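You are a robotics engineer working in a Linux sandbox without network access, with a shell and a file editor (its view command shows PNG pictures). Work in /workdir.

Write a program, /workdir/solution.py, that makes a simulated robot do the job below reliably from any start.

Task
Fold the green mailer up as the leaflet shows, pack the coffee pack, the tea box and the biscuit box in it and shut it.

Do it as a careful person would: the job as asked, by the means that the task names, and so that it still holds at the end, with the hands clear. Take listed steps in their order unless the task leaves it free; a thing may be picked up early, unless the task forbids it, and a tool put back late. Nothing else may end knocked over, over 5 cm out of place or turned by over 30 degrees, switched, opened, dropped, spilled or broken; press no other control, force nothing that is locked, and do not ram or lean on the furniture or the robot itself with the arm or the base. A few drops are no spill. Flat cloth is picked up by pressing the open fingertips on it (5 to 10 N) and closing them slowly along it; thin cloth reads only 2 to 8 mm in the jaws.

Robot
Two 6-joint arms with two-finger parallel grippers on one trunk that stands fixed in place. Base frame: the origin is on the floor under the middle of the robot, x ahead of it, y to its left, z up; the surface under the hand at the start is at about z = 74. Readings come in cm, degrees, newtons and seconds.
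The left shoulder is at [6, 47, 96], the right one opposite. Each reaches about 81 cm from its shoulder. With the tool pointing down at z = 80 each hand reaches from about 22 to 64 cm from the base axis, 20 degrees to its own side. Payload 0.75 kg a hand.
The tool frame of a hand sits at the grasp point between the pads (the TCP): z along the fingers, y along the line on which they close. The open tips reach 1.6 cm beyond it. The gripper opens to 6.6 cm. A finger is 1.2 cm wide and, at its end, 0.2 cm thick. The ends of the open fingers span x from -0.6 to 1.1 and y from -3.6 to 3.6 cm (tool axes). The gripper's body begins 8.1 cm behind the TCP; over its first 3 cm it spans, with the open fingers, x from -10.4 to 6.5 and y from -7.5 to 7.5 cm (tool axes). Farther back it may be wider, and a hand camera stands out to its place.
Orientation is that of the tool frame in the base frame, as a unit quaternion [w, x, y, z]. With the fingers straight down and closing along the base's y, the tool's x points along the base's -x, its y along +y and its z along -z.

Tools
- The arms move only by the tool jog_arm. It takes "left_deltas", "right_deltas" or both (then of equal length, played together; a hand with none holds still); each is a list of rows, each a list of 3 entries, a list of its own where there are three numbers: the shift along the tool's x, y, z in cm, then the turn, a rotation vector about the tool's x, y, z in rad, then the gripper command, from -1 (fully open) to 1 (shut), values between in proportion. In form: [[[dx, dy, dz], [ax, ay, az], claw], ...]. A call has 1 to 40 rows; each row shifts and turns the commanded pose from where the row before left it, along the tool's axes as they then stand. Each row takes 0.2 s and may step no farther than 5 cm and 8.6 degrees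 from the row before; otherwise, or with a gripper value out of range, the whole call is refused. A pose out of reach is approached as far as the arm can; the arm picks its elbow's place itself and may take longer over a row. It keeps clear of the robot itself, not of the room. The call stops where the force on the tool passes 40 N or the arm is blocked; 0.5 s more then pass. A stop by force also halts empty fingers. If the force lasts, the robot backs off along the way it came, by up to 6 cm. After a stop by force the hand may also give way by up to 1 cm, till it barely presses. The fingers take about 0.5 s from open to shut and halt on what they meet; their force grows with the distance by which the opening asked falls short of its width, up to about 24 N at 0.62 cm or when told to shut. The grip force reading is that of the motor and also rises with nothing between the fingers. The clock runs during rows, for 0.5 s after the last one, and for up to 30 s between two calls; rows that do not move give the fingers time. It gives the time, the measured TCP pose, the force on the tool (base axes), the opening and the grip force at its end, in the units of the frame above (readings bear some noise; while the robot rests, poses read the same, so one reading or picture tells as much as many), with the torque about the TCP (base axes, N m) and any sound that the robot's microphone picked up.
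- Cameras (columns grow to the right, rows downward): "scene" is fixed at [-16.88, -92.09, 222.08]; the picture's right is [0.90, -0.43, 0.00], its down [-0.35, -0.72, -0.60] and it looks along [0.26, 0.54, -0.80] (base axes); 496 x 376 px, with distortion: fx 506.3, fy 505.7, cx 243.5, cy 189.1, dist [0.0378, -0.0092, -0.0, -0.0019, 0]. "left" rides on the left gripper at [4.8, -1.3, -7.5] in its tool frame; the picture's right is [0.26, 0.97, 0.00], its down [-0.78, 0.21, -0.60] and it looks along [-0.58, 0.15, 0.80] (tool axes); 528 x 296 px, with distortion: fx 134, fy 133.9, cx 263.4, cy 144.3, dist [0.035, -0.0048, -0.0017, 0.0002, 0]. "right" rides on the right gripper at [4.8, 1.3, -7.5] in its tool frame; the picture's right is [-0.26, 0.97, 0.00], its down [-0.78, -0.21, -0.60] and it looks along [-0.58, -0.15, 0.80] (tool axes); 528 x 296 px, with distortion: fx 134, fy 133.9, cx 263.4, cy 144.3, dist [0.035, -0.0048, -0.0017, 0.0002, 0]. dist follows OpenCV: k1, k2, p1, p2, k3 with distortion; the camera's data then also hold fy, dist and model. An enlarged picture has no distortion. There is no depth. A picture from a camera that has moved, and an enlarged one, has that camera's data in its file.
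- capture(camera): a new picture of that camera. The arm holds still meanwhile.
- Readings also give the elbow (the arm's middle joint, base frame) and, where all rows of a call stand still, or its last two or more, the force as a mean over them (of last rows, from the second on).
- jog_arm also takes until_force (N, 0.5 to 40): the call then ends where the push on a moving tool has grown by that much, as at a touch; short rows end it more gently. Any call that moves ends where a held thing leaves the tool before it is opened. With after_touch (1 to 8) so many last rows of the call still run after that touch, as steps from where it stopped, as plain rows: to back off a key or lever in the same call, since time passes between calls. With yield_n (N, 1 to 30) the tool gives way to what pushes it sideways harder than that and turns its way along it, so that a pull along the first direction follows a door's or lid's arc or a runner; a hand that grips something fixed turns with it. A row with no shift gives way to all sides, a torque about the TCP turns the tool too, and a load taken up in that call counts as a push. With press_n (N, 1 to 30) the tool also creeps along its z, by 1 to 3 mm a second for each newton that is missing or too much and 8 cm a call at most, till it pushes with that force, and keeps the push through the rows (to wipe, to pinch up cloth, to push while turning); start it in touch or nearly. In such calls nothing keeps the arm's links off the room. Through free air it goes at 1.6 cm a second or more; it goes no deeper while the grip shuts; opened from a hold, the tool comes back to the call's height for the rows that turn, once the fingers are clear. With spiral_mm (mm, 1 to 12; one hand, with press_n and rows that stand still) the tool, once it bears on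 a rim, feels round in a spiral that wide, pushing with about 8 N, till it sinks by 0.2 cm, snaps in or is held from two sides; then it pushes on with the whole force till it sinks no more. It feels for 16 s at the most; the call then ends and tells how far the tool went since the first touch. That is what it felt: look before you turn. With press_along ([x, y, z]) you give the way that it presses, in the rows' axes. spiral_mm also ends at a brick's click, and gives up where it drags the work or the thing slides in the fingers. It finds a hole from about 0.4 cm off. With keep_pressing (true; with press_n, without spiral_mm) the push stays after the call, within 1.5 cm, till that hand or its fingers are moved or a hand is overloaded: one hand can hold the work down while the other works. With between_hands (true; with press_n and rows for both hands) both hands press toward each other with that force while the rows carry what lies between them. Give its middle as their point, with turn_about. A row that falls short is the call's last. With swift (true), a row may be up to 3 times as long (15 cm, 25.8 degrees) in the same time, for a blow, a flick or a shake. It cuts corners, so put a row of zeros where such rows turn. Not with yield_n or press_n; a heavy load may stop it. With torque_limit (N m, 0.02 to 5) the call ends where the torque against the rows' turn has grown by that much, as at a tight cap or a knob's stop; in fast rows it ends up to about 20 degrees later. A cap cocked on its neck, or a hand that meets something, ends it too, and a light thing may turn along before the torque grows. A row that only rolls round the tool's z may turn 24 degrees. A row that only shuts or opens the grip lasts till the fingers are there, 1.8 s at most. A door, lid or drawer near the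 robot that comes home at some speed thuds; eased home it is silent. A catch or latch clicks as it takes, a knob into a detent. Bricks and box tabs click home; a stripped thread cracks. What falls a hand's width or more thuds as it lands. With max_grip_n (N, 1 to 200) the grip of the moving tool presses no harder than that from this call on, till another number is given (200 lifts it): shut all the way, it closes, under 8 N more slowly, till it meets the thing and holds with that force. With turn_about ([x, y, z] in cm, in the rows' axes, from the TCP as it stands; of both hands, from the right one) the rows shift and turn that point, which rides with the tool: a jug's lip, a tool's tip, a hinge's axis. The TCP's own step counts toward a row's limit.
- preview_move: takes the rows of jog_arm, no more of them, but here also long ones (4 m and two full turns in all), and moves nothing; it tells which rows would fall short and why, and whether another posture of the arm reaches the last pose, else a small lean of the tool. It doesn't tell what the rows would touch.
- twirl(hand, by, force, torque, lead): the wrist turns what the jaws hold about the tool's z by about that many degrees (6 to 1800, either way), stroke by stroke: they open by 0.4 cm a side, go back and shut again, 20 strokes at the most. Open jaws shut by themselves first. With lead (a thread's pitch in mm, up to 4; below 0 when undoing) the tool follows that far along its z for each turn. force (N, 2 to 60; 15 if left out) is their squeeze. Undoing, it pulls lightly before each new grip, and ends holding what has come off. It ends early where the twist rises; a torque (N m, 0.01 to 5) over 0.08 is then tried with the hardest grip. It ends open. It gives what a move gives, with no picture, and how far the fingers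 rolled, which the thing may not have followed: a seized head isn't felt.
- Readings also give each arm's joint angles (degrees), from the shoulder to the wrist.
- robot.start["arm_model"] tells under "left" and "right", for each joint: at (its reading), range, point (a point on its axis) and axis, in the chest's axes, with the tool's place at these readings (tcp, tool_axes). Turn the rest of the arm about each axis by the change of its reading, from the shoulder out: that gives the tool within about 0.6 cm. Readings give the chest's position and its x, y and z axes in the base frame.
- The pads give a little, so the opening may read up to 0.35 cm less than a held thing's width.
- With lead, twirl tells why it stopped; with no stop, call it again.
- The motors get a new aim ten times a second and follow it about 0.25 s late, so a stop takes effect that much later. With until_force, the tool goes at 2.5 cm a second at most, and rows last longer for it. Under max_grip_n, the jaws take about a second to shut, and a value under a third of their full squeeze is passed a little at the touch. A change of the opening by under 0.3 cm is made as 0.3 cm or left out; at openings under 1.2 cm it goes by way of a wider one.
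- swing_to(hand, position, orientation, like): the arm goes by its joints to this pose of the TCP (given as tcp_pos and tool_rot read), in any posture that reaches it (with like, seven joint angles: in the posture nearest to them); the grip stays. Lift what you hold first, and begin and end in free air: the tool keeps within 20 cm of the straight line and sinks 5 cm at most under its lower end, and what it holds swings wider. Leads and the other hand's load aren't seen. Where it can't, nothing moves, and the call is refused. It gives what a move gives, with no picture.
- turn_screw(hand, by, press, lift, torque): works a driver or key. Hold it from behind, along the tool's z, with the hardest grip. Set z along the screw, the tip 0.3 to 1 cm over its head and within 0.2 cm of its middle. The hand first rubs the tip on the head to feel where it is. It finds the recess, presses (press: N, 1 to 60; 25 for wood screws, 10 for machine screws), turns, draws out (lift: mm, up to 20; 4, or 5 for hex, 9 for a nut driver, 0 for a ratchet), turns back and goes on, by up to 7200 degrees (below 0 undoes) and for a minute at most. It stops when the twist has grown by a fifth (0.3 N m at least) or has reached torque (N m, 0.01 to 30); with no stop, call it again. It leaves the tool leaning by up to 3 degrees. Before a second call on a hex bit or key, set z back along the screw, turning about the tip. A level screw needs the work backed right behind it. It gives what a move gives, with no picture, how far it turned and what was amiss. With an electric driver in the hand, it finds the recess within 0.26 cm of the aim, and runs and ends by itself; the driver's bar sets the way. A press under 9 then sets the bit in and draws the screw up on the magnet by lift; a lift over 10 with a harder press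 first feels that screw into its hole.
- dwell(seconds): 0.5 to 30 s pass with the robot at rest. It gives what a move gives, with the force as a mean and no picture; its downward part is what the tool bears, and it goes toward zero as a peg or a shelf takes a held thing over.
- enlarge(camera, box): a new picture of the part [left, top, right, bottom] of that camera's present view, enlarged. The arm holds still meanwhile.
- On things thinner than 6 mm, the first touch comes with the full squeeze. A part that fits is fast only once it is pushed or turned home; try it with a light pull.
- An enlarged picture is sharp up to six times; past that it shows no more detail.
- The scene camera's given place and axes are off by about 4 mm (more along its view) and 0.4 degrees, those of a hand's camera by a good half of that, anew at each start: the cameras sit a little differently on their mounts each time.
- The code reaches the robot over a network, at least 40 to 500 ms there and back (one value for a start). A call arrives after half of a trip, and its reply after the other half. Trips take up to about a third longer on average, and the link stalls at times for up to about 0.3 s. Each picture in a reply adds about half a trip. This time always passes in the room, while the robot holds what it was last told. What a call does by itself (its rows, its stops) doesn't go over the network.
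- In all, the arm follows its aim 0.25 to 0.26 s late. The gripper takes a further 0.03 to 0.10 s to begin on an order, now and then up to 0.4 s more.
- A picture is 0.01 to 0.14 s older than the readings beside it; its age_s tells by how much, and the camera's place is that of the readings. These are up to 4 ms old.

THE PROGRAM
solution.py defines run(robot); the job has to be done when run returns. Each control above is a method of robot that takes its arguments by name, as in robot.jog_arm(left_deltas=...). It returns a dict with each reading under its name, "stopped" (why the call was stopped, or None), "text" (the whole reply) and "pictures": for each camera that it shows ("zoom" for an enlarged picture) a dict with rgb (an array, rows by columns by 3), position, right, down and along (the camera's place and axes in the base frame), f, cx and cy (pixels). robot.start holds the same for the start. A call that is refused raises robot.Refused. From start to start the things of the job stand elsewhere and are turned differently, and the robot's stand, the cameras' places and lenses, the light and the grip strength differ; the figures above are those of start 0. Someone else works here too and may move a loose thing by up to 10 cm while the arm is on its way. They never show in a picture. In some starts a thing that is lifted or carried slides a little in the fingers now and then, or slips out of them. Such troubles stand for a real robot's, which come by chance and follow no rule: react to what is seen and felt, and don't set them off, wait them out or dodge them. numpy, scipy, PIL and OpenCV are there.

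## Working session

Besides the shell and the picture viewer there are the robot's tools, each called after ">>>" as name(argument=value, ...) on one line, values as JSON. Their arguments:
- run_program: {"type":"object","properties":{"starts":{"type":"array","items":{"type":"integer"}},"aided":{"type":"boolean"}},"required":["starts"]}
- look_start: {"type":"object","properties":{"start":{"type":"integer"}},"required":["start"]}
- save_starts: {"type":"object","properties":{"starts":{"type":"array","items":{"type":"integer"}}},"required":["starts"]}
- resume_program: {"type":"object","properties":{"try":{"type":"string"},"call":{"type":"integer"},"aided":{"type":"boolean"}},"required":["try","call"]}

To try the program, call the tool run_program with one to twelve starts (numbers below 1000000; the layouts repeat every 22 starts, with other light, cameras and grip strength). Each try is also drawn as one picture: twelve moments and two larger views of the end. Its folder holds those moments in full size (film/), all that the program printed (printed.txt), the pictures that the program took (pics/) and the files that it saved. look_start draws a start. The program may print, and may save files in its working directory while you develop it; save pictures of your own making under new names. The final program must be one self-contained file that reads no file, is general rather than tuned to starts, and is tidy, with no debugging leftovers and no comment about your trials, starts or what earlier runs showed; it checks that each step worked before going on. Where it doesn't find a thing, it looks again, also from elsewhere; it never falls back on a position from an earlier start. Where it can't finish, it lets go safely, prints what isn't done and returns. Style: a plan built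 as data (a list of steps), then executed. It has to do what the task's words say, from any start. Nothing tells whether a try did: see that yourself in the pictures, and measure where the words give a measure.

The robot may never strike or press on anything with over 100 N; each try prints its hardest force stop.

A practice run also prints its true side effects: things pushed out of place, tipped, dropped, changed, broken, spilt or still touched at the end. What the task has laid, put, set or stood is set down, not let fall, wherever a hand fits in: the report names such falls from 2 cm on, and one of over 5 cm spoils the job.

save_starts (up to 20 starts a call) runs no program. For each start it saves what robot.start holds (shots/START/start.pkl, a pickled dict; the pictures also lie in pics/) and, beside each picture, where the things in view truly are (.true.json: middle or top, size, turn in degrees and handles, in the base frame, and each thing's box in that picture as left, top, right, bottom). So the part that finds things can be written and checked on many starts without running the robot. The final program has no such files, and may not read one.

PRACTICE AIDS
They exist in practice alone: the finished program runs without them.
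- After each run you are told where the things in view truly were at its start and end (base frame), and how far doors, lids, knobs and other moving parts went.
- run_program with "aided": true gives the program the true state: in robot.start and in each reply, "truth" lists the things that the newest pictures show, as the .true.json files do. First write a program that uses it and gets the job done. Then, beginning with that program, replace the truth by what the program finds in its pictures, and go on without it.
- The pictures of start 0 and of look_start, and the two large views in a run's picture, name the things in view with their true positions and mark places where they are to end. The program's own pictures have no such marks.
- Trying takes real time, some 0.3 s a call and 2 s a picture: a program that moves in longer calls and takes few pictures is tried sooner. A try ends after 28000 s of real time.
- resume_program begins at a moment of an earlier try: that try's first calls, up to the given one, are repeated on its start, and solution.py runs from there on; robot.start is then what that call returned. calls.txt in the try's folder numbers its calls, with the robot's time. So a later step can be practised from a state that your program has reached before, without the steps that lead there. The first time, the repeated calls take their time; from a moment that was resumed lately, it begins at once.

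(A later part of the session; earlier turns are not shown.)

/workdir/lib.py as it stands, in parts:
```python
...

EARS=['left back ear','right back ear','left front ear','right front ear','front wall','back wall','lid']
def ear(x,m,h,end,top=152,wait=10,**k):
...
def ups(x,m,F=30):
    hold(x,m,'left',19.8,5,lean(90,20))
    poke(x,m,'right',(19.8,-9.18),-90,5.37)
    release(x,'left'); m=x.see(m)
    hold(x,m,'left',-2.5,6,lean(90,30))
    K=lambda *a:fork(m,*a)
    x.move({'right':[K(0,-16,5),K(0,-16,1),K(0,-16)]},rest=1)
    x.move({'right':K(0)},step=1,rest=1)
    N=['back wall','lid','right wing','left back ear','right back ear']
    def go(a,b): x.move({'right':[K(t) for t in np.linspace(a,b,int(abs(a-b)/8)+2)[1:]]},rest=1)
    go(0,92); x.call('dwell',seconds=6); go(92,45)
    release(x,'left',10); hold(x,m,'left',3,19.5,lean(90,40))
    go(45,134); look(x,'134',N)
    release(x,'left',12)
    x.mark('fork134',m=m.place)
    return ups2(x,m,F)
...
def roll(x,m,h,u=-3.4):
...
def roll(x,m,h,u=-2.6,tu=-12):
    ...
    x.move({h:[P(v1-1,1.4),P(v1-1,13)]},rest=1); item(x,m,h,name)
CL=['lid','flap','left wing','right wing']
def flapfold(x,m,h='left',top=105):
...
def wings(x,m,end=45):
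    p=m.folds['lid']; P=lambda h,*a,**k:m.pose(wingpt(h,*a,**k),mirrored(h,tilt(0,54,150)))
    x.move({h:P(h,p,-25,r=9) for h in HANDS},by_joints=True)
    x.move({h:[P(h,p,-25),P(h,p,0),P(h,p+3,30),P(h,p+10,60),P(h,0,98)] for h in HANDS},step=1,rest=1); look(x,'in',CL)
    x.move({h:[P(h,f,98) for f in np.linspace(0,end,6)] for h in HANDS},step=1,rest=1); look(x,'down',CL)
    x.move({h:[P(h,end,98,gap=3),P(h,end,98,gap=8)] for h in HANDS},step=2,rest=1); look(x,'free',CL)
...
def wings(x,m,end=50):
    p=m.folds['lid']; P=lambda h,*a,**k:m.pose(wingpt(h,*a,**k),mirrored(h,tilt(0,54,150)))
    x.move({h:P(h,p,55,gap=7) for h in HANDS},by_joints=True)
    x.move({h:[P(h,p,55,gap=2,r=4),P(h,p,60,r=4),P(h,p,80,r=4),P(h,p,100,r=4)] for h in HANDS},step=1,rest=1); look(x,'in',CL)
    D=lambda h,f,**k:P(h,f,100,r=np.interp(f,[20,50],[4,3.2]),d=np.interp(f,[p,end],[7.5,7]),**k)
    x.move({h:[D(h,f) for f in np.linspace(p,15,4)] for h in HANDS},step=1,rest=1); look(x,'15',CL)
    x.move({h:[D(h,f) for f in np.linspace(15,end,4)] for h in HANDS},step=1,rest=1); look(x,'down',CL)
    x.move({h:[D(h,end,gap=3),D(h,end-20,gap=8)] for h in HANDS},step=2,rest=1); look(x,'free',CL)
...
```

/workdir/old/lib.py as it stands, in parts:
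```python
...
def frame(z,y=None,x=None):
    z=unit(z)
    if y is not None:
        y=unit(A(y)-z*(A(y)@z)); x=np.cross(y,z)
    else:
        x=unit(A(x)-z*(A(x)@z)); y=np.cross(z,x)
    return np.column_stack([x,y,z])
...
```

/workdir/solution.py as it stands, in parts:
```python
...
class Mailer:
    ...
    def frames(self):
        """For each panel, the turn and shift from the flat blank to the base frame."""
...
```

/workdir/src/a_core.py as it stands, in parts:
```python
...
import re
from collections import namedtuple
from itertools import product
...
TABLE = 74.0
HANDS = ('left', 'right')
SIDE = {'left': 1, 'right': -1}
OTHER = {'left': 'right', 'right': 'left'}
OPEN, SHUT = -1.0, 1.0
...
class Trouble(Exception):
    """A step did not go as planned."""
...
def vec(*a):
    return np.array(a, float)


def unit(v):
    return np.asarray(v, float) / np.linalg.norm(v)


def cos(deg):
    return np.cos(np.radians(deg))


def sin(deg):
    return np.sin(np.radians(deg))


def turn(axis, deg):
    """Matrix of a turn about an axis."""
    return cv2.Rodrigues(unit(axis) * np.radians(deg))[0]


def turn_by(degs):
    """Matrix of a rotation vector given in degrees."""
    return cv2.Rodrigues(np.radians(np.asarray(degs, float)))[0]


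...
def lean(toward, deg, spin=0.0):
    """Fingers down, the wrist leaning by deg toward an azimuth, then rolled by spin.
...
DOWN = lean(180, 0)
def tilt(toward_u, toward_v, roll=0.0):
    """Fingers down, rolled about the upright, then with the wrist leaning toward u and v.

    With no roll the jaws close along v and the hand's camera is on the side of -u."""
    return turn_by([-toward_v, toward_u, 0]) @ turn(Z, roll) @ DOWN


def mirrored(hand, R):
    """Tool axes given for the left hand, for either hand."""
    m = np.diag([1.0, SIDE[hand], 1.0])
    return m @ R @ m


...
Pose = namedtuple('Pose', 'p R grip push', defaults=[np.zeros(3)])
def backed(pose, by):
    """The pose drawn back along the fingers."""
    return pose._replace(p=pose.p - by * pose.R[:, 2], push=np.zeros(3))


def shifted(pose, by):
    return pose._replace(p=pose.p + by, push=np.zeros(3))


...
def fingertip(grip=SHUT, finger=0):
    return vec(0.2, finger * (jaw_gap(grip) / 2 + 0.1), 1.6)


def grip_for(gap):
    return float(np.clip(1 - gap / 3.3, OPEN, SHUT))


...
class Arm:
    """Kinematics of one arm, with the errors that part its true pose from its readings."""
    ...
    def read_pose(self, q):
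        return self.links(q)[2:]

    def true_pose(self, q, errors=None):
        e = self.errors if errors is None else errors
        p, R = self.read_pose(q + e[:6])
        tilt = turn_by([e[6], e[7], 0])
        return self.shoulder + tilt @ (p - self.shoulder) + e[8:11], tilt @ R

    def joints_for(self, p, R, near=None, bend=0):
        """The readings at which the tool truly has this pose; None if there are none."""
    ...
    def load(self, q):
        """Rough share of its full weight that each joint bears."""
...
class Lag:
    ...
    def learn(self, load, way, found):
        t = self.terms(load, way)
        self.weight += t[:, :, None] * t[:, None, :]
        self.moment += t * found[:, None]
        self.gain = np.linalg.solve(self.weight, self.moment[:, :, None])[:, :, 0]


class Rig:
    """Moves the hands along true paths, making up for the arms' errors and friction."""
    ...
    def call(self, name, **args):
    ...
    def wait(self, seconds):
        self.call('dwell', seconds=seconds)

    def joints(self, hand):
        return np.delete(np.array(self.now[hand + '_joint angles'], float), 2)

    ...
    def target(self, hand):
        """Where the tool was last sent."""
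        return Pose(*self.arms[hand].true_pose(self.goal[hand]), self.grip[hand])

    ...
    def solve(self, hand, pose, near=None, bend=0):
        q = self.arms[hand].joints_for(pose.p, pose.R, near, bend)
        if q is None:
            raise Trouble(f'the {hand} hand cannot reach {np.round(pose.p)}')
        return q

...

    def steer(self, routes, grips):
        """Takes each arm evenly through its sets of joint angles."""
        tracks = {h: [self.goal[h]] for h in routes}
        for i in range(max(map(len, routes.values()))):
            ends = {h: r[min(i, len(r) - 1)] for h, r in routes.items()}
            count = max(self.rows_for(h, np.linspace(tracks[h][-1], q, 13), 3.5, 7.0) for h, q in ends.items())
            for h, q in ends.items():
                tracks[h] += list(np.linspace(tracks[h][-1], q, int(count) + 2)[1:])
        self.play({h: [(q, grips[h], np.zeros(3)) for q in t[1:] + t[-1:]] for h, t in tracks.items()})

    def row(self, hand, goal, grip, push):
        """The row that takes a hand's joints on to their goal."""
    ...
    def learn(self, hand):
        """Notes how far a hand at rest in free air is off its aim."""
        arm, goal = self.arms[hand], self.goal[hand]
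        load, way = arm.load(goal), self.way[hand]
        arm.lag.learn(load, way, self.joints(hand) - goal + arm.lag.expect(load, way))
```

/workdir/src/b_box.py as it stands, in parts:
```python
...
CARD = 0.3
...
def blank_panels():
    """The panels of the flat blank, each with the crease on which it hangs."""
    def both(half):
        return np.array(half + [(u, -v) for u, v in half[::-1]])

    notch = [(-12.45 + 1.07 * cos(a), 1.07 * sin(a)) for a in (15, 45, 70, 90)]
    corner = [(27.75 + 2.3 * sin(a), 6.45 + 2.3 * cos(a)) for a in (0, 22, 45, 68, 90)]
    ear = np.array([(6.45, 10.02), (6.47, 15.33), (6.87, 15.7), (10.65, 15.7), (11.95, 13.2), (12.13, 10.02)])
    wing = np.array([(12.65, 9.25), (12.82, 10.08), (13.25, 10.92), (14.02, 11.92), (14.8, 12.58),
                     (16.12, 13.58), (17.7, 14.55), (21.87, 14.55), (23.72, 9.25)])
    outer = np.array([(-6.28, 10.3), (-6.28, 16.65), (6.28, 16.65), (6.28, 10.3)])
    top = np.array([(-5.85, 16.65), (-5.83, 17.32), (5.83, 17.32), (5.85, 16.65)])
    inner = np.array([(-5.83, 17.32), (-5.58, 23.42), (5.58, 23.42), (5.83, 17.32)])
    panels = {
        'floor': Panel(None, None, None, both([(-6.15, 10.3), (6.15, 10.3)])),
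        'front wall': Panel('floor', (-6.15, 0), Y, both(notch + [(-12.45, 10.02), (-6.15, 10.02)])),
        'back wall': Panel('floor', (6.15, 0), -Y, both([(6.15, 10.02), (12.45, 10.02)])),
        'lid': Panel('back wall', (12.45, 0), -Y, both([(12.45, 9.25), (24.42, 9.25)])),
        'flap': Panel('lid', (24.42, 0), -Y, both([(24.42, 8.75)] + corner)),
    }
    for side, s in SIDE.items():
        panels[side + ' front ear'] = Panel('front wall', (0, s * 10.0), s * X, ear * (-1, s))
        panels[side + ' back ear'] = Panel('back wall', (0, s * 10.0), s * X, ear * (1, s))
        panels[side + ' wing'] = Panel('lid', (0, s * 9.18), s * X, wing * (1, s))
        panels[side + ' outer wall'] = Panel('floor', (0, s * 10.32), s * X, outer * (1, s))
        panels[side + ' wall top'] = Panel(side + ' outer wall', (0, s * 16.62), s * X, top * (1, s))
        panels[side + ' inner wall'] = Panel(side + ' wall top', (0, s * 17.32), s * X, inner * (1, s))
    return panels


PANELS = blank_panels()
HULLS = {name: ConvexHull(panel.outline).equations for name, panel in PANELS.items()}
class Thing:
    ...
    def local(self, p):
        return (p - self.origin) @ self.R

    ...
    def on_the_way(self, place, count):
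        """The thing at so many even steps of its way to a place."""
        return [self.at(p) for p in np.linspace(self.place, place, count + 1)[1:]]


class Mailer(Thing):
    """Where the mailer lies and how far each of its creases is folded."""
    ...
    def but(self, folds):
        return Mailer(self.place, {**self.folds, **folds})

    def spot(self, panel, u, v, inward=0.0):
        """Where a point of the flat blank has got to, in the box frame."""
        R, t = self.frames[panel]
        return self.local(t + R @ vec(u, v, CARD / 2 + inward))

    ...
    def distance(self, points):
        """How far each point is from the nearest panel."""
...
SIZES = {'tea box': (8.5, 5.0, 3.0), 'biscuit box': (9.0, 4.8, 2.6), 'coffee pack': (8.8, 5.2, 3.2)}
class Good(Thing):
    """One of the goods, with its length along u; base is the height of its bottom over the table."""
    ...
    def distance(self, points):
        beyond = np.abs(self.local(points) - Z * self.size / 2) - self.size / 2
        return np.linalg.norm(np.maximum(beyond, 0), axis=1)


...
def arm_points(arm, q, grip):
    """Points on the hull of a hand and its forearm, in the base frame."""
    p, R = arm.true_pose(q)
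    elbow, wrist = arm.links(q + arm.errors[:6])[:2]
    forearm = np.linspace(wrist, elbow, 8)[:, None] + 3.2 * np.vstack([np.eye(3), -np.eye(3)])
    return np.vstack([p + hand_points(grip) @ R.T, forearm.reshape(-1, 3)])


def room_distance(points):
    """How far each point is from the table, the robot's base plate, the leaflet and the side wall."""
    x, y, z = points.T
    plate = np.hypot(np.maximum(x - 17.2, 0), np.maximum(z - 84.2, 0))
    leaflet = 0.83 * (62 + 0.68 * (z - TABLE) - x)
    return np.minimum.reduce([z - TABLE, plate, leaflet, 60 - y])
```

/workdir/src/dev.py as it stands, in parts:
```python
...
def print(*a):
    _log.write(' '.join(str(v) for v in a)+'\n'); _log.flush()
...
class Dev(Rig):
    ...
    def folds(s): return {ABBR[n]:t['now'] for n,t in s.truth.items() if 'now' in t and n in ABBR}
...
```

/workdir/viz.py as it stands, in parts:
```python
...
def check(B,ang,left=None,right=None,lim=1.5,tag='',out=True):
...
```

```bash
cd /workdir && cat > src/c_see.py <<'E'


# ---------------------------------------------------------------- pictures

def hues(rgb, table):
    """Redness, blueness and brightness of colours, as logarithms that are zero for the table."""
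    red, green, blue = np.moveaxis(np.log((rgb + 2) / (table + 2)), -1, 0)
    return red - green, blue - green, green


def is_green(rgb):
    return rgb[..., 1] - np.maximum(rgb[..., 0], rgb[..., 2]) > 0.11 * (rgb[..., 1] + 12)


def sort_colours(rgb):
    """Masks of the pixels that show the mailer, each of the goods and the bare room."""
    r, g, b = np.moveaxis(rgb[::4, ::4], -1, 0)
    beige = rgb[::4, ::4][(b > 0.6 * r) & (b < r) & (r > 0.93 * g) & (r < 1.25 * g) & (g > 60)]
    table = np.median(beige / beige[:, 1:2], 0) * np.percentile(beige[:, 1], 70) if len(beige) else vec(170, 160, 145)
    red, blue, light = hues(rgb, table)
    masks = {
        'mailer': is_green(rgb) & (red < -0.15),
        'tea box': (blue < -0.4) & (blue < -2.2 * red) & (red > -0.08),
        'biscuit box': (red > 0.22) & (blue > -0.3 * red),
        'coffee pack': (red > 0.11) & (red < 0.6) & (blue < -0.3 * red) & (blue > -1.6 * red) & (light < -0.35),
    }
    masks = {name: np.uint8(mask & (light > -2.6)) for name, mask in masks.items()}
    for name in SIZES:
        specks_gone = cv2.morphologyEx(masks[name], cv2.MORPH_OPEN, np.ones((2, 2)))
        masks[name] = cv2.morphologyEx(specks_gone, cv2.MORPH_CLOSE, np.ones((5, 5)))
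    bare = (np.abs(red - 0.01) < 0.1) & (np.abs(blue + 0.04) < 0.17) & (light > -0.9)
    return {**masks, 'bare': np.uint8(bare & (sum(masks.values()) == 0))}


class View:
    """A picture, freed of distortion, with the place and axes (right, down, along) of its camera."""

    def __init__(self, picture, arm=None, q=None):
        self.focus = vec(picture['f'], picture.get('fy', picture['f']))
        self.centre = vec(picture['cx'], picture['cy'])
        self.rgb = np.asarray(picture['rgb'], np.float32)
        if picture.get('dist') is not None:
            lens = np.vstack([np.column_stack([np.diag(self.focus), self.centre]), Z])
            self.rgb = cv2.undistort(self.rgb, lens, np.array(picture['dist'], float))
        self.shows = sort_colours(self.rgb)
        self.given = (np.array(picture['position'], float),
                      np.column_stack([picture[k] for k in ('right', 'down', 'along')]).astype(float))
        self.arm, self.q, self.camera = arm, q, self.given
        if arm:
            p, R = arm.read_pose(q)
            self.mount = R.T @ (self.given[0] - p), R.T @ self.given[1]
            self.correct(arm.errors)

    def correct(self, errors):
        """Puts the camera where it truly is, by the errors of its arm or, if it is fixed, by its own."""
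        if self.arm:
            p, R = self.arm.true_pose(self.q, errors)
            self.camera = p + R @ (self.mount[0] + errors[14:17]), R @ turn_by(errors[11:14]) @ self.mount[1]
        else:
            self.camera = self.given[0] + errors[:3], turn_by(errors[3:]) @ self.given[1]
        return self

    def project(self, points):
        d = (points - self.camera[0]) @ self.camera[1]
        return d[..., :2] / np.maximum(d[..., 2:], 1e-3) * self.focus + self.centre

    def colours(self, pixels):
        """Colours at pixel positions; black outside the picture."""
        at = [pixels[..., 1], pixels[..., 0]]
        return np.stack([map_coordinates(self.rgb[..., c], at, order=1) for c in range(3)], -1)

    def evidence(self, name):
        """For each pixel, 1 where it shows the thing of this name, -1 where it rules it out, else 0."""
        against = ['bare'] if name == 'mailer' else [k for k in self.shows if k != name]
        return self.shows[name] - np.float32(sum(self.shows[k] for k in against) > self.shows[name])

    def cover(self, thing):
        """Mask of the pixels that a thing would cover."""
        mask = np.zeros(self.rgb.shape[:2], np.uint8)
        for face in thing.faces():
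            d = (face - self.camera[0]) @ self.camera[1]
            ahead = d[:, 2] > 1
            if not ahead.all():
                cut = ahead != np.roll(ahead, -1)
                a, b = d[cut], np.roll(d, -1, 0)[cut]
                d = np.vstack([d[ahead], a + (b - a) * (1 - a[:, 2:]) / (b - a)[:, 2:]])
            if len(d):
                pixels = np.int32(16 * (d[:, :2] / d[:, 2:] * self.focus + self.centre))
                cv2.fillConvexPoly(mask, cv2.convexHull(pixels), 1, shift=4)
        return mask

    def pixel_size(self, thing):
        return np.linalg.norm(thing.origin - self.camera[0]) / self.focus[0]


def agreement(views, name, thing):
    """A function that tells by how many square cm the pictures bear out a guess at this thing."""
    pictures = [(view, view.evidence(name), view.pixel_size(thing) ** 2) for view in views]

    def score(guess):
        masks = [view.cover(guess) for view, _, _ in pictures]
        return sum(cv2.mean(evidence, mask)[0] * cv2.countNonZero(mask) * area
                   for (_, evidence, area), mask in zip(pictures, masks))
    return score


def likeness(views, name, thing):
    """From 0 to 1, how well the outline of a thing fits the pictures; 0 if they hardly show it."""
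    right = wrong = 0.0
    for view in views:
        evidence, mask, size = view.evidence(name), view.cover(thing), view.pixel_size(thing)
        gap = cv2.distanceTransform(1 - mask, cv2.DIST_L2, 3) * size
        right += (evidence[mask > 0] > 0).sum() * size ** 2
        wrong += ((evidence[mask > 0] < 0).sum() + (evidence[(gap > 0) & (gap < 2.5)] > 0).sum()) * size ** 2
    return right / (right + wrong) if right > 12 else 0.0


def climb(score, x, moves, scales):
    """Goes uphill by ever smaller moves."""
    best = score(x)
    for scale in scales:
        start = None
        while start is not x:
            start = x
            for move in (sign * scale * np.asarray(m) for m in moves for sign in (1, -1)):
                while (there := score(x + move)) > best + 1e-3:
                    x, best = x + move, there
    return x, best


def search(views, name, thing, xs, ys, yaws):
    """The thing at that one of all the given places which the pictures bear out best."""
    rng = np.random.default_rng(0)
    faces = thing.at((0, 0, 0)).faces()
    sizes = np.array([np.sort(np.ptp(face, axis=0))[1:].prod() for face in faces])
    points = np.vstack([rng.dirichlet(np.full(len(face), 0.3), count) @ face
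                        for face, count in zip(faces, np.int32(min(260 / sizes.sum(), 1) * sizes) + 1)])
    shifts = np.array(list(product(xs, ys, [0])), float)
    scores = np.zeros((len(yaws), len(shifts)))
    for view in views:
        evidence = np.pad(view.evidence(name), 1)
        for i, yaw in enumerate(yaws):
            pixels = view.project(points @ turn(Z, yaw).T + shifts[:, None])
            column, row = np.int32(np.clip(pixels + 1.5, 0, np.array(evidence.shape[::-1]) - 1)).T
            scores[i] += evidence[row, column].sum(0)
    i, j = np.unravel_index(scores.argmax(), scores.shape)
    return thing.at((*shifts[j, :2], yaws[i]))


def fit_good(views, good):
    """Fits the place of one of the goods to pictures."""
    score = agreement(views, good.name, good)
    return good.at(climb(lambda x: score(good.at(x)), good.place, np.diag([1, 1, 10.0]), (1, 0.4, 0.15, 0.06))[0])


# ---------------------------------------------------------------- the mailer's edges

def panel_edges(spacing=0.5):
    """Points along the panels' outlines: panel number, place and outward direction in the blank."""
    samples = []
    for i, panel in enumerate(PANELS.values()):
        middle = panel.outline.mean(0)
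        for a, b in zip(panel.outline, np.roll(panel.outline, -1, 0)):
            out = unit([b[1] - a[1], a[0] - b[0]])
            out *= np.sign(out @ (a - middle))
            count = max(1, int(np.linalg.norm(b - a) / spacing))
            samples += [(i, *(a + (b - a) * t), *out) for t in (np.arange(count) + 0.5) / count]
    samples = np.array(samples)
    flat = np.zeros((len(samples), 1))
    return samples[:, 0].astype(int), np.hstack([samples[:, 1:3], flat]), np.hstack([samples[:, 3:], flat])


EDGE_PANEL, EDGE_AT, EDGE_OUT = panel_edges()
Match = namedtuple('Match', 'panel at pixel normal')


def placed(mailer, panel, at):
    """Points of the flat blank, carried along by their panels."""
    turns, shifts = map(np.array, zip(*mailer.frames.values()))
    return np.einsum('nij,nj->ni', turns[panel], at) + shifts[panel]


def meets_card(mailer, origin, rays):
    """Whether each ray meets a panel."""
    meets = np.zeros(len(rays), bool)
    for name, (R, t) in mailer.frames.items():
        o, d, hull = (origin - t) @ R, rays @ R, HULLS[name]
        s = (CARD / 2 - o[2]) / np.where(np.abs(d[:, 2]) < 1e-9, 1e-9, d[:, 2])
        meets |= (s > 0) & (((o[:2] + s[:, None] * d[:, :2]) @ hull[:, :2].T + hull[:, 2]).max(1) < 0.1)
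    return meets


def silhouette(view, mailer):
    """The edge points that stand out against the room: panel, place, pixel and outward normal."""
    origin, axes = view.camera
    middle = EDGE_AT + Z * CARD / 2
    points = placed(mailer, EDGE_PANEL, middle)
    out, along, up = (placed(mailer, EDGE_PANEL, middle + d) - points for d in (EDGE_OUT, np.cross(EDGE_OUT, Z), Z))
    rays = points - origin
    far = np.linalg.norm(rays, axis=1, keepdims=True)
    beside = np.cross(along, rays)
    beside *= np.sign((beside * out).sum(1, keepdims=True)) / np.linalg.norm(beside, axis=1, keepdims=True)
    free = rays @ axes[:, 2] > 0.4 * far[:, 0]
    for gap in (0.25, 0.25 + 2.5 * far / view.focus[0]):
        free &= ~meets_card(mailer, origin, rays + beside * gap)
    face = np.sign((beside * up).sum(1, keepdims=True)) * CARD / 2
    points, at = (points + face * up)[free], (middle + face * Z)[free]
    pixel = view.project(points)
    run = view.project(points + 0.05 * along[free]) - pixel
    normal = run[:, ::-1] * (1, -1) / (np.linalg.norm(run, axis=1, keepdims=True) + 1e-9)
    normal *= np.sign(((view.project(points + 0.05 * beside[free]) - pixel) * normal).sum(1, keepdims=True))
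    return Match(EDGE_PANEL[free], at, pixel, normal)


def match_edges(view, mailer, reach):
    """Finds where the green ends within so many pixels of the mailer's silhouette."""
    guess = silhouette(view, mailer)
    steps = np.arange(-reach - 3, reach + 3.01, 0.5)
    colours = view.colours(guess.pixel[:, None] + steps[None, :, None] * guess.normal[:, None])
    found, offsets = [], []
    for i, (g, c) in enumerate(zip(is_green(colours), colours)):
        ends = [k for k in np.flatnonzero(g[:-1] & ~g[1:]) if 6 <= k < len(g) - 7
                and g[k - 5:k].all() and not g[k + 2:k + 7].any() and c[k + 6].sum() > 1.25 * c[k - 5].sum()]
        if ends:
            k = min(ends, key=lambda k: abs(steps[k]))
            rise = c[k + 6] - c[k - 5]
            share = np.clip((c[k - 5:k + 7] - c[k - 5]) @ rise / (rise @ rise), 0, 1)
            found.append(i)
            offsets.append(steps[k + 6] - 0.5 * (share.sum() - 0.5))
    panel, at, pixel, normal = (a[np.array(found, int)] for a in guess)
    return Match(panel, at, pixel + normal * np.reshape(offsets, (-1, 1)), normal)


def misfits(views, matches, mailer, scale):
    """How many pixels each matched edge point is off, with the weight of the large errors cut down."""
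    errors = np.concatenate([((view.project(placed(mailer, m.panel, m.at)) - m.pixel) * m.normal).sum(1)
                             for view, m in zip(views, matches)])
    return np.sign(errors) * scale * np.sqrt(np.log1p((0.5 * errors / scale) ** 2))


def settle(views, start, spread, apply, reaches):
    """Fits numbers, known to lie near start, to the mailer's edges; apply makes a mailer of them."""
    def residuals(x):
        return np.r_[misfits(views, matches, apply(x), max(reach / 6, 0.3)), (x - start) / spread]

    x = start
    for reach in reaches:
        mailer = apply(x)
        matches = [match_edges(view, mailer, reach) for view in views]
        x = least_squares(residuals, x, method='lm', max_nfev=8 * len(x), xtol=1e-4, ftol=1e-4).x
    return x


def calibrate(arms, views, blank):
    """Fits both arms' errors and the blank's place to the hands' pictures of the flat blank."""
    def apply(x):
        arms['left'].errors, arms['right'].errors = np.split(x[3:], 2)
        for view in views:
            view.correct(view.arm.errors)
        return blank.at(x[:3])

    start, spread = np.r_[blank.place, np.zeros(34)], np.r_[3, 3, 5, Arm.SPREAD, Arm.SPREAD]
    return apply(settle(views, start, spread, apply, (24, 18, 12, 6, 3, 2)))


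def calibrate_scene(view, blank):
    """The errors of the fixed camera's place and turn, from its picture of the blank."""
    def apply(x):
        view.correct(x)
        return blank

    return settle([view], np.zeros(6), vec(0.6, 0.6, 0.6, 0.5, 0.5, 0.5), apply, (16, 8, 4, 2))


def fit_mailer(views, expected, before, fixed):
    """Fits the mailer's place and all folds but the fixed ones to pictures.

    A fold that they don't show stays as expected; one that was to change may be anywhere on its way."""
    names = [name for name in list(PANELS)[1:] if name not in fixed]
    start = np.r_[expected.place, [expected.folds[name] for name in names]]
    change = np.r_[0, 0, 0, [expected.folds[name] - before.folds[name] for name in names]]
    basis = dict(zip(['x', 'y', 'yaw'] + names, np.diag([1, 1, 3] + [12.0] * len(names))))
    pairs = [basis[name] - basis[PANELS[name].parent] for name in names
             if PANELS[name].parent in basis and (PANELS[name].axis == PANELS[PANELS[name].parent].axis).all()]
    pictures = agreement(views, 'mailer', expected)

    def apply(x):
        return Mailer(x[:3], {**expected.folds, **dict(zip(names, x[3:]))})

    def score(x):
        return pictures(apply(x)) - 2 * np.log1p(((x - start)[3:] / 10) ** 2).sum()

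    moves = list(basis.values())
    x = max((climb(score, start - t * change, moves[:3], [1]) for t in ([0, 0.5, 1] if change.any() else [0])),
            key=lambda found: found[1])[0]
    for i in np.flatnonzero(np.abs(change) > 15):
        x = max((np.r_[x[:i], angle, x[i + 1:]] for angle in start[i] - change[i] * np.arange(-0.4, 1.15, 0.1)), key=score)
    x = climb(score, x, moves + pairs, (1, 0.4))[0]
    return apply(settle(views, x, np.r_[1, 1, 3, np.full(len(names), 3.0)], apply, (5, 3, 2)))
E
ls runs/*/see_*.pkl | wc -l; ls runs/*/see_*.pkl | sed 's/runs.//;s/_start5.see_/:/;s/.pkl//' | tr '\n' ' '
```

```text
56
017:55 017:65 017:83 018:55 018:65 019:55 019:65 019:82 019:88 022:117 022:123 024:55 024:65 024:87 025:55 025:65 025:93 025:99 026:108 026:127 030:137 031:187 034:104 034:128 034:55 034:65 034:98 035:100 035:118 035:94 036:106 036:124 037:106 037:111 037:134 037:157 037:172 037:187 037:202 038:106 038:116 038:122 038:128 038:134 038:145 039:106 039:121 039:135 039:143 039:170 040:142 040:169 040:188 045:232 046:237 047:294 
```

```bash
cd /workdir && cat > src/d_skill.py <<'E'


# ---------------------------------------------------------------- looking and getting about

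# Joint angles from which a hand's camera sees the middle of the table in many different ways.
SURVEY = [(44, 19, 100, 29, 30, -18), (31, 10, 120, 60, 35, 15), (46, 33, 73, 37, 45, -74),
          (23, 26, 95, 55, 51, -115), (55, 40, 48, 3, 80, -78), (45, 9, 114, 0, 50, 20),
          (58, 32, 73, 4, 67, 10), (44, 24, 91, 10, 36, 86), (62, 20, 104, -35, 32, 115)]
LOOKOUTS = [(25, 42, 108), (44, 36, 104), (33, 20, 108)]


def lookout(hand, number=0):
    """A pose high over the hand's own side of the table; the first is where it waits."""
    return Pose(vec(*LOOKOUTS[number]) * (1, SIDE[hand], 1), DOWN, SHUT)


class Cell:
    """The robot, with what it has seen of the things on the table."""

    def __init__(self, robot):
        self.rig = Rig(robot)
        self.box = self.seen = None  # the mailer as it should be by now, and as it was last seen
        self.locked = set()  # folds that can no longer move
        self.goods = {}
        self.holder = None  # the hand that has hold of the front wall
        self.load = {}  # for a hand that carries one of the goods, that good's name and corners in the tool frame
        self.scene, self.scene_errors = View(robot.start['pictures']['scene']), np.zeros(6)

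    def note(self, folds):
        self.box = self.box.but(folds)

    def clearance(self, hand, q, grip):
        """How much room an arm would have at these joint angles."""
        rig, other = self.rig, OTHER[hand]
        points, carried = arm_points(rig.arms[hand], q, grip), None
        if hand in self.load:
            (p, R), (carried, corners) = rig.arms[hand].true_pose(q), self.load[hand]
            points = np.vstack([points, p + corners @ R.T])
        things = [self.box] * bool(self.box) + [g for g in self.goods.values() if g.name != carried and not g.base]
        return min(room_distance(points).min(), *(thing.distance(points).min() for thing in things),
                   cdist(points, arm_points(rig.arms[other], rig.joints(other), rig.grip[other])).min() - 2)

    def route(self, hand, end, grip):
        """The plainest way by joint angles that keeps clear of everything, or else the one with most room."""
        arm, start = self.rig.arms[hand], self.rig.goal[hand]

        def raised(q, by):
            p, R = arm.true_pose(q)
            higher = arm.joints_for(p + by * Z, R, q)
            return q if higher is None else higher

        def room(route):
            legs = [np.linspace(a, b, int(np.abs(b - a).max() / 4) + 2)[1:] for a, b in zip([start] + route, route)]
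            return min(self.clearance(hand, q, grip) for q in np.vstack(legs))

        enough = min(3.3, self.clearance(hand, start, grip), self.clearance(hand, end, grip)) - 0.3
        tried = []
        for via in ([], [self.rig.solve(hand, lookout(hand))]):
            for first, last in ((0, 0), (3, 3), (7, 0), (0, 7), (7, 7), (15, 15)):
                route = [raised(start, first)] * (first > 0) + via + [raised(end, last)] * (last > 0) + [end]
                tried.append((room(route), route))
                if tried[-1][0] >= enough:
                    return route
        return max(tried, key=lambda found: found[0])[1]

    def travel(self, hand, pose, bend=0):
        """Takes a hand through free air to a pose."""
        rig = self.rig
        end = rig.solve(hand, pose, bend=bend)
        if np.abs(end - rig.goal[hand]).max() > 0.1 or pose.grip != rig.grip[hand]:
            rig.steer({hand: self.route(hand, end, pose.grip)}, {hand: pose.grip}, carrying=hand in self.load)
        if hand in rig.astray or np.abs(rig.joints(hand) - end).max() > 6:
            rig.swing(hand, end)

    def park(self, *hands):
        for hand in hands:
            self.travel(hand, lookout(hand))

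    def picture(self, hand):
        picture = self.rig.call('capture', camera=hand)['pictures'][hand]
        return View(picture, self.rig.arms[hand], self.rig.joints(hand))

    def overview(self):
        return View(self.rig.call('capture', camera='scene')['pictures']['scene']).correct(self.scene_errors)

    def close_up(self):
        """The scene camera's enlarged picture of the mailer."""
        pixels, size = self.scene.project(np.vstack(self.box.faces())), self.scene.rgb.shape[1::-1]
        corners = np.clip([pixels.min(0) - 22, pixels.max(0) + 22], 0, size)
        reply = self.rig.call('enlarge', camera='scene', box=np.int32(corners).ravel().tolist())
        return View(reply['pictures']['zoom']).correct(self.scene_errors)

    def survey(self):
        """Finds the blank and the goods, and learns the errors of the arms and cameras from the blank."""
        rig, views, self.box = self.rig, [], None
        for hand in HANDS:
            rig.arms[hand].errors = np.zeros(17)
            rig.swing(hand, rig.solve(hand, lookout(hand)))
        rig.move({hand: lookout(hand) for hand in HANDS}, rest=3)
        for hand in HANDS:
            for q in [*SURVEY, rig.goal[hand]]:
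                rig.steer({hand: [vec(*q)]}, {hand: SHUT})
                rig.learn(hand)
                views.append(self.picture(hand))
        scene = self.overview()
        blank = search([scene] + views[::5], 'mailer', Mailer((0, 0, 0)),
                       np.arange(16, 52, 2), np.arange(-20, 25, 2), np.arange(-180, 180, 5))
        blank = calibrate(rig.arms, views, blank)
        if np.sort([likeness([view], 'mailer', blank) for view in views])[3] < 0.85:
            raise Trouble('the pictures of the blank do not agree')
        self.box = blank
        self.scene_errors = calibrate_scene(self.close_up(), blank)
        for name in SIZES:
            self.find(name, [scene.correct(self.scene_errors)] + views[4::5])
        self.seen = blank

    def vantage(self, hand, height):
        u = 6 if self.box.folds['back wall'] < 45 else -4
        return self.box.pose((u, 19 * SIDE[hand], height), mirrored(hand, lean(90, 15, -90)))

    def look(self):
        """Finds where the mailer lies and how it is folded, from higher up if it is not as expected."""
        hands, views = [hand for hand in HANDS if hand != self.holder], []
        for stand in (lambda hand: self.vantage(hand, 17), lambda hand: lookout(hand, 2)):
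            for hand in hands:
                self.travel(hand, stand(hand))
            views += [self.picture(hand) for hand in hands] + [self.close_up()]
            box = fit_mailer(views, self.box, self.seen, self.locked)
            if likeness(views, 'mailer', box) < 0.88:
                near = [at + np.arange(-8, 9) * step for at, step in zip(self.box.place, (1.6, 1.6, 5))]
                other = fit_mailer(views, search(views, 'mailer', self.box, *near), self.seen, self.locked)
                box = max(box, other, key=lambda guess: likeness(views, 'mailer', guess))
            if likeness(views, 'mailer', box) > (0.85 if len(views) < 4 else 0.7):
                self.box = self.seen = box
                return
        raise Trouble('the mailer is not to be seen clearly')

    def approach(self, hand, pose, bend=0):
        """Travels to a pose at the mailer and, unless that is held, checks that it still lies there."""
        self.travel(hand, pose, bend)
        if not self.holder and not self.rig.push[OTHER[hand]].any():
            if 0 < likeness([self.picture(hand)], 'mailer', self.box) < 0.7:
                raise Trouble('the mailer has moved')

    def in_box(self, place):
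        return bool(self.locked) and (np.abs(self.box.local(vec(*place[:2], TABLE)))[:2] < (6, 9.5)).all()

    def recognise(self, name, views, xs, ys):
        """Searches pictures for one of the goods, lying flat or on its side; tells whether it is there."""
        length, width, height = SIZES[name]
        place = search(views, name, Good(name, (0, 0, 0)), xs, ys, np.arange(0, 180, 20)).place
        guesses = [fit_good(views, Good(name, place, CARD * self.in_box(place), size))
                   for size in ((length, width, height), (length, height, width))]
        scores = [likeness(views, name, guess) for guess in guesses]
        if max(scores) > 0.62:
            self.goods[name] = guesses[scores[1] > scores[0] + 0.04]
        return max(scores) > 0.62

    def find(self, name, views=()):
        """Searches the whole table for one of the goods, from one lookout after another."""
        table = np.arange(18, 66, 2), np.arange(-58, 59, 2)
        if views and self.recognise(name, views, *table):
            return
        for number in range(len(LOOKOUTS)):
            for hand in HANDS:
                self.travel(hand, lookout(hand, number))
            if self.recognise(name, [*map(self.picture, HANDS), self.overview()], *table):
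                return
        raise Trouble(f'the {name} is nowhere to be seen')

    def inspect(self, hand, name):
        """Looks at one of the goods from where the hand is; gives how far it lies from where it was thought."""
        x, y, _ = self.goods[name].place
        if not self.recognise(name, [self.picture(hand)], x + np.arange(-12, 13), y + np.arange(-12, 13)):
            self.find(name)
            return np.inf
        return np.hypot(*(self.goods[name].place[:2] - (x, y)))


# ---------------------------------------------------------------- holding and moving the mailer

class Handler(Cell):
    """Holds the mailer down, or by its front wall, and shifts it over the table."""

    def lies_at(self, place, within):
        return (np.abs(self.box.place - place) < within).all()

    def press_down(self, hand, u, v, leaning, force, grip=SHUT):
        def at(w, down=0):
            return self.box.pose((u, v, w), lean(90 * SIDE[hand], leaning), grip, push=(0, 0, -down))

        self.approach(hand, at(8))
        self.rig.move({hand: [at(1.5), at(0.35), at(0.35, force)]}, step=2, rest=1)

    def lift_off(self, hand, by=10):
        pose = self.rig.target(hand)
        self.rig.move({hand: [pose, shifted(pose, by * Z)]})

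    def slide(self, places, way_in, axes, down=0):
        """Sets a fingertip of each hand against the mailer and pushes it through places.

        way_in lists the left fingertip's points in the box frame; axes gives a hand's tool axes in that frame."""
        def at(box, hand, point, force=0):
            return box.pose(vec(*point) * (1, SIDE[hand], 1), axes(box, hand), push=(0, 0, -force))

        rig, boxes = self.rig, [self.box]
        for hand in HANDS:
            self.approach(hand, at(self.box, hand, way_in[0]))
        for place in places:
            boxes += boxes[-1].on_the_way(place, 4)
        rig.move({h: [at(self.box, h, point) for point in way_in[1:]] for h in HANDS}, step=1.5, rest=1)
        rig.move({h: [at(box, h, way_in[-1], down) for box in boxes] for h in HANDS}, step=1, turn_step=3, rest=1)
        self.box = boxes[-1]
        rig.move({h: [at(self.box, h, point) for point in way_in[::-1]] for h in HANDS}, step=2)

    def lay_blank(self, place):
        """Steers the flat blank by the notches between its back ears and its wings."""
        nearer = np.r_[min(self.box.place[0], place[0]), self.box.place[1:]]
        self.slide([nearer, place], [(13.4, 13.9, 8), (13.4, 13.9, 0.8), (13.3, 13.5, 0.05), (12.95, 11.8, 0.05)],
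                   lambda box, hand: box.R.T @ lean(125 * SIDE[hand], 27), down=2)

    def push_blank(self, place):
        """Pushes the blank outward by the corners between its front ears and its side walls."""
        self.slide([place], [(-8.2, 18, 8), (-8.2, 18, 0.8), (-8, 17.6, 0.05), (-6.9, 16.3, 0.05)],
                   lambda box, hand: turn(Y, 12) @ mirrored(hand, lean(90, 25, -90)), down=2)

    def draw_near(self, place):
        """Draws the box toward the robot by its back wall."""
        start = np.r_[self.box.point(-1.5, 0, 0)[:2], self.box.place[2]]
        self.slide([start, place], [(10, 17, 11), (9.8, 13.5, 2.8), (9.8, 8.5, 2.8), (9.1, 8.5, 2.8)],
                   lambda box, hand: mirrored(hand, lean(97, 50, 15)))

    def clamp_pose(self, hand, gap=0, angle=90, down=0, box=None):
        height = 4.3 if any(good.base for good in self.goods.values()) else 3.6
        point = vec(-6.15 - height * cos(angle), 4 * SIDE[hand], CARD / 2 + height * sin(angle))
        axes = turn(Y, angle - 90) @ mirrored(hand, lean(90, 30, 180))
        return (box or self.box).pose(point, axes, grip_for(gap), push=(0, 0, -down))

    def clamp(self, hand, place=None):
        """Has a hand hold the front wall upright, and carries the mailer by it to a place."""
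        rig, fresh = self.rig, self.holder != hand
        if fresh:
            self.unclamp()
            self.park(OTHER[hand])
            angle = (self.box.folds['front wall'] + 90) / 2
            self.approach(hand, backed(self.clamp_pose(hand, 3.5, angle), 9))
            rig.move({hand: self.clamp_pose(hand, 3.5, angle)}, step=1.5, rest=1)
            self.holder = hand
            rig.move({hand: [self.clamp_pose(hand, 2, (angle + 90) / 2), self.clamp_pose(hand, 1), self.clamp_pose(hand)]},
                     step=0.5, rest=4, max_grip_n=200)
            self.note({'front wall': 90})
        if place is not None and not self.lies_at(place, (1.5, 1.5, 4)):
            self.park(OTHER[hand])
            boxes, fresh = self.box.on_the_way(place, 4), True
            rig.move({hand: [self.clamp_pose(hand, box=box) for box in boxes]}, step=1.5, turn_step=3, rest=1)
            self.box = boxes[-1]
        if fresh:
            rig.move({hand: self.clamp_pose(hand, down=6)})
            self.look()
            if np.linalg.norm(self.clamp_pose(hand).p - rig.pose(hand).p) > 2:
                self.unclamp()
                raise Trouble('the front wall is not in the jaws')

    def unclamp(self):
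        hand, self.holder = self.holder, None
        if hand:
            angle = 90 if self.locked else 84
            self.rig.move({hand: self.rig.target(hand)})
            self.rig.move({hand: self.rig.target(hand)._replace(grip=grip_for(3.5))}, rest=3)
            self.rig.move({hand: [self.clamp_pose(hand, 3.5, angle), backed(self.clamp_pose(hand, 3.5, angle), 9)]}, step=2)
            self.park(hand)

    def carry_to(self, place):
        self.clamp(self.holder or 'left', place)
        self.unclamp()
E
cat > src/e_fold.py <<'E'


# ---------------------------------------------------------------- folding the tray

# For an ear's fold: how the wrist leans toward u and v, and the tool's roll, for the left hand.
EAR_WRISTS = {
    'front': np.array([(-20, -3, 12, 105), (60, -5, 17, 105), (100, -8, 16, 90), (130, -4, 14, 90), (160, -2, 14, 90)]),
    'back': np.array([(-60, -17, 55, -35), (-20, -16, 54, -30), (30, -16, 53, -18), (100, -15, 53, 0),
                      (130, -19, 51, 13), (160, -28, 48, 25)]),
}


def span(first, last, step):
    """Even steps from first to last, without the first."""
    return np.linspace(first, last, int(abs(last - first) / step) + 2)[1:]


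class Folder(Handler):
    """Folds the blank into a tray. Card springs back, so each crease is bent well past its angle."""

    def lever(self, crease, out, finger, grip):
        """Poses with a fingertip behind a panel, by angle and radius; out is the way to its free edge."""
        box, flat, axes = self.box, vec(cos(out), sin(out), 0), lean(out, 22, -90 * finger)

        def at(angle, radius, inward=0.0, upward=0.0, behind=0.1):
            along, across = flat * cos(angle) + Z * sin(angle), Z * cos(angle) - flat * sin(angle)
            point = vec(*crease, CARD / 2) + along * radius - across * behind
            return box.pose(point, axes, grip, finger, upward * across - inward * along)
        return at

    def prise(self, hand, at, radius, force, top, brace=0.0):
        """Lifts a panel off the table by pressing a fingertip against its edge."""
        rig, other, outside = self.rig, OTHER[hand], radius + 0.9
        self.approach(hand, shifted(at(0, outside), 6 * Z))
        rig.move({hand: [shifted(at(0, outside), Z), at(0, outside), at(0, outside, 0, -2)]}, step=1.5, rest=1)
        rig.move({hand: at(0, radius, 0, -2)}, step=0.3)
        bite = at(0, radius, force, -2)
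        braced = rig.target(other)._replace(push=rig.push[other] - brace * bite.push * (1, 1, 0))
        rig.move({hand: bite, other: braced}, rest=2)
        rig.move({hand: [at(0, radius, force, up) for up in (-1.5, -1, -0.5, 0, 0.5)]})
        for first, last in ((0, 7), (7, 15), (15, top)):
            angles = np.linspace(first, last, 8)[1:]
            rig.move({hand: [at(a, radius, force, min(1 + a / 4, force / 4)) for a in angles]}, rest=2)

    def lift_wing(self):
        """Turns the right wing up a little, so that a finger gets under the lid."""
        self.press_down('left', 19.8, 5, 20, 20)
        at = self.lever((19.8, -9.18), -90, -1, OPEN)
        self.prise('right', at, 5.47, 12, 45)
        self.rig.move({'right': [at(45, 5.47), at(45, 7), shifted(at(0, 7.5), 6 * Z)]}, step=1.5)
        self.lift_off('left')

    def raise_back_wall(self):
        """Swings the lid over with the open right hand, then presses the back wall's crease with the left."""
        rig, box, hinge = self.rig, self.box, vec(6.15, 0, CARD / 2)

        def fork(angle, v=-10):
            axes = lean(-90, 58, np.interp(angle, [15, 90], [90, 0]))
            return box.pose(hinge + turn(-Y, angle) @ vec(13.2, v, 0.1), axes, OPEN, -1)

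        def thumb(angle, force=0, v=3):
            point = hinge + turn(-Y, angle) @ vec(5.2, v, -np.interp(angle, [92, 120], [1, 0.2]))
            return box.pose(point, tilt(30, 30, 20), push=(0, 0, -force))

        def swing(first, last):
            rig.move({'right': [fork(angle) for angle in span(first, last, 8)]}, rest=1)
            self.note({'back wall': last, 'lid': 0})

        u, _, w = box.spot('lid', 19.35, 0) - hinge
        start = np.clip(np.degrees(np.arctan2(w, u)) - 10, 0, 80)
        self.press_down('left', -2.5, 6, 30, 20)
        self.travel('right', shifted(fork(start, -17), 5 * Z))
        rig.move({'right': [shifted(fork(start, -16), Z), fork(start, -16)]}, rest=1)
        rig.move({'right': fork(start)}, step=1, rest=1)
        swing(start, 92)
        rig.wait(6)
        swing(92, 45)
        self.lift_off('left')
        self.press_down('left', 3, 19.5, 40, 20)
        swing(45, 134)
        self.lift_off('left', 12)
        self.travel('left', shifted(thumb(134), 8 * Z))
        rig.move({'left': [shifted(thumb(134), Z), thumb(134), thumb(138, 8)]}, step=1.5, rest=1)
        rig.move({'right': [fork(134, -19), shifted(fork(134, -22), 4 * Z)]})
        self.press_down('right', 3, -19.5, 40, 20)
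        rig.move({'left': [thumb(145, 20), thumb(150, 30)]}, step=0.5, rest=1)
        rig.wait(18)
        rig.move({'left': [*map(thumb, (150, 135, 120, 105, 92, 85)), shifted(thumb(85, v=14), 6 * Z)]}, step=1)
        self.lift_off('right')

    def lift_front_wall(self):
        """Turns the front wall up a little, so that a finger gets under it."""
        self.press_down('left', -0.5, 10, 45, 28, OPEN)
        at = self.lever((-6.15, 7.5), 180, 1, OPEN)
        self.prise('right', at, 6.4, 17, 32, brace=0.7)
        held = self.rig.target('left')._replace(push=-20 * Z)
        self.rig.move({'right': [at(32, 6.4), at(32, 7.9), shifted(at(0, 7.9), 6 * Z)], 'left': held}, step=1)
        self.lift_off('left')

    def raise_front_wall(self):
        def at(angle, radius=5.0):
            v = np.interp(angle, [50, 110], [7.5, 2.8])
            return self.lever((-6.15, v), 180, 1, 0)(angle, radius, behind=np.interp(angle, [0, 10, 90, 100], [-0.1, 0.1, 0.1, 0.2]))

        rig = self.rig
        self.press_down('left', 2.4, 13.5, 45, 28, -0.3)
        self.travel('right', shifted(at(0, 7.5), 6 * Z))
        rig.move({'right': at(0, 7.5)}, step=1.5)
        rig.move({'right': [at(0, 6), at(10, 5.8), at(25, 5.5), at(40, 5.2), *map(at, span(40, 140, 12))]}, step=0.7, rest=1)
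        rig.wait(10)
        rig.move({'right': [*map(at, (120, 100, 72)), shifted(at(72), 8 * Z)]})
        self.lift_off('left')

    def fold_ear(self, hand, end, top, place):
        """Sweeps an ear round into the tray with a fingertip."""
        self.clamp(OTHER[hand], place)
        rig, box, side, way = self.rig, self.box, SIDE[hand], 1 if end == 'back' else -1
        wall = box.folds[end + ' wall']
        up, inward = vec(way * cos(wall), 0, sin(wall)), vec(-way * sin(wall), 0, cos(wall))

        def at(angle):
            height, radius, gap = 3.2, 4.6, 0.8
            if end == 'back':
                height = np.interp(angle, [0, 50], [2, height])
                radius = np.interp(angle, [-70, -30, 20], [7, 5, radius])
                gap = np.interp(angle, [-70, -30], [0, gap])
            along, across = side * Y * cos(angle) + inward * sin(angle), inward * cos(angle) - side * Y * sin(angle)
            point = vec(way * 6.15, side * 10, CARD / 2) + up * height + along * radius - across * gap
            keys = EAR_WRISTS[end]
            return box.pose(point, mirrored(hand, tilt(*(np.interp(angle, keys[:, 0], k) for k in keys.T[1:]))))

        start = min(box.folds[f'{hand} {end} ear'] - 25, 20)
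        self.travel(hand, shifted(backed(at(start), 4), 4 * Z))
        rig.move({hand: [backed(at(start), 4), at(start), *map(at, span(start, top, 10))]}, step=1.5, rest=1)
        rig.wait(10)
        rig.move({hand: [*map(at, span(top, 80, 10)), shifted(at(80), 7 * Z)]}, step=1.5)

    def curl_side(self, hand, place):
        """Lifts a side by its edge and leads it over the ears, so that its creases keep a curl."""
        self.clamp(OTHER[hand], place)
        rig, side = self.rig, SIDE[hand]

        def at(v, w, u=-2):
            return self.box.pose((u, side * v, w), mirrored(hand, turn(Y, -10) @ lean(90, 22, -90)), 0, side)

        if self.box.spot(hand + ' inner wall', 0, side * 23.42)[2] < 1.5:
            self.prise(hand, self.lever((0, side * 16.95), 90 * side, side, 0), 6.57, 7, 40)
        else:
            self.travel(hand, at(25, 7, 0))
            rig.move({hand: [at(25, 0.6, 0), at(21.5, 0.6, 0)]}, step=1.2)
        over = [(8.5, 10), (6.2, 8.8), (5.2, 6.4), (5.5, 5)]
        rig.move({hand: [at(*p) for p in [(19.5, 4.4, 0), (16, 7, -1), (12, 9.3, -1.5)] + over]}, step=1.2, rest=1)
        rig.wait(6)
        rig.move({hand: [at(*p) for p in over[::-1] + [(12, 11), (15, 14)]]}, step=1.5)

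    def roll_side(self, hand, place):
        """Takes the curled side between the jaws, closes it round the ears and presses its tabs into the floor."""
        self.clamp(OTHER[hand], place)
        rig, side = self.rig, SIDE[hand]

        def jaws(outer_v, outer_w, inner_v, inner_w):
            across = vec(outer_v - inner_v, inner_w - outer_w)
            axes = mirrored(hand, turn(Y, -12) @ lean(90, np.degrees(np.arctan2(across[1], across[0])), -90))
            return self.box.pose((-2.3, side * outer_v, outer_w), axes, grip_for(np.linalg.norm(across) - 0.2), side)

        def thumb(w, force=0):
            return self.box.pose((-2, side * 9.7, w), mirrored(hand, turn(Y, -15) @ lean(90, 0, 180)), push=(0, 0, -force))

        self.travel(hand, jaws(18, 12, 14, 17.5))
        rig.move({hand: [jaws(18, 5, 14, 10.5), jaws(16, 3.5, 12, 9), jaws(10.7, 3.5, 6.7, 9)]}, step=2)
        closing = [(3.5, 5.8, 6.6), (3.3, 5.6, 4.6), (2.6, 5.9, 2.9), (1.9, 6.8, 1.9), (1.6, 7.7, 1.6), (1.6, 8.6, 1.6)]
        rig.move({hand: [jaws(10.7, *rest) for rest in closing]}, step=0.5, turn_step=3, rest=1, max_grip_n=200)
        shut = jaws(10.1, 1.6, 9.9, 1.6)
        rig.move({hand: shut}, rest=4)
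        rig.move({hand: shut}, rest=2, max_grip_n=10)
        rig.move({hand: shut._replace(push=-26 * Z)}, rest=4)
        rig.move({hand: shut})
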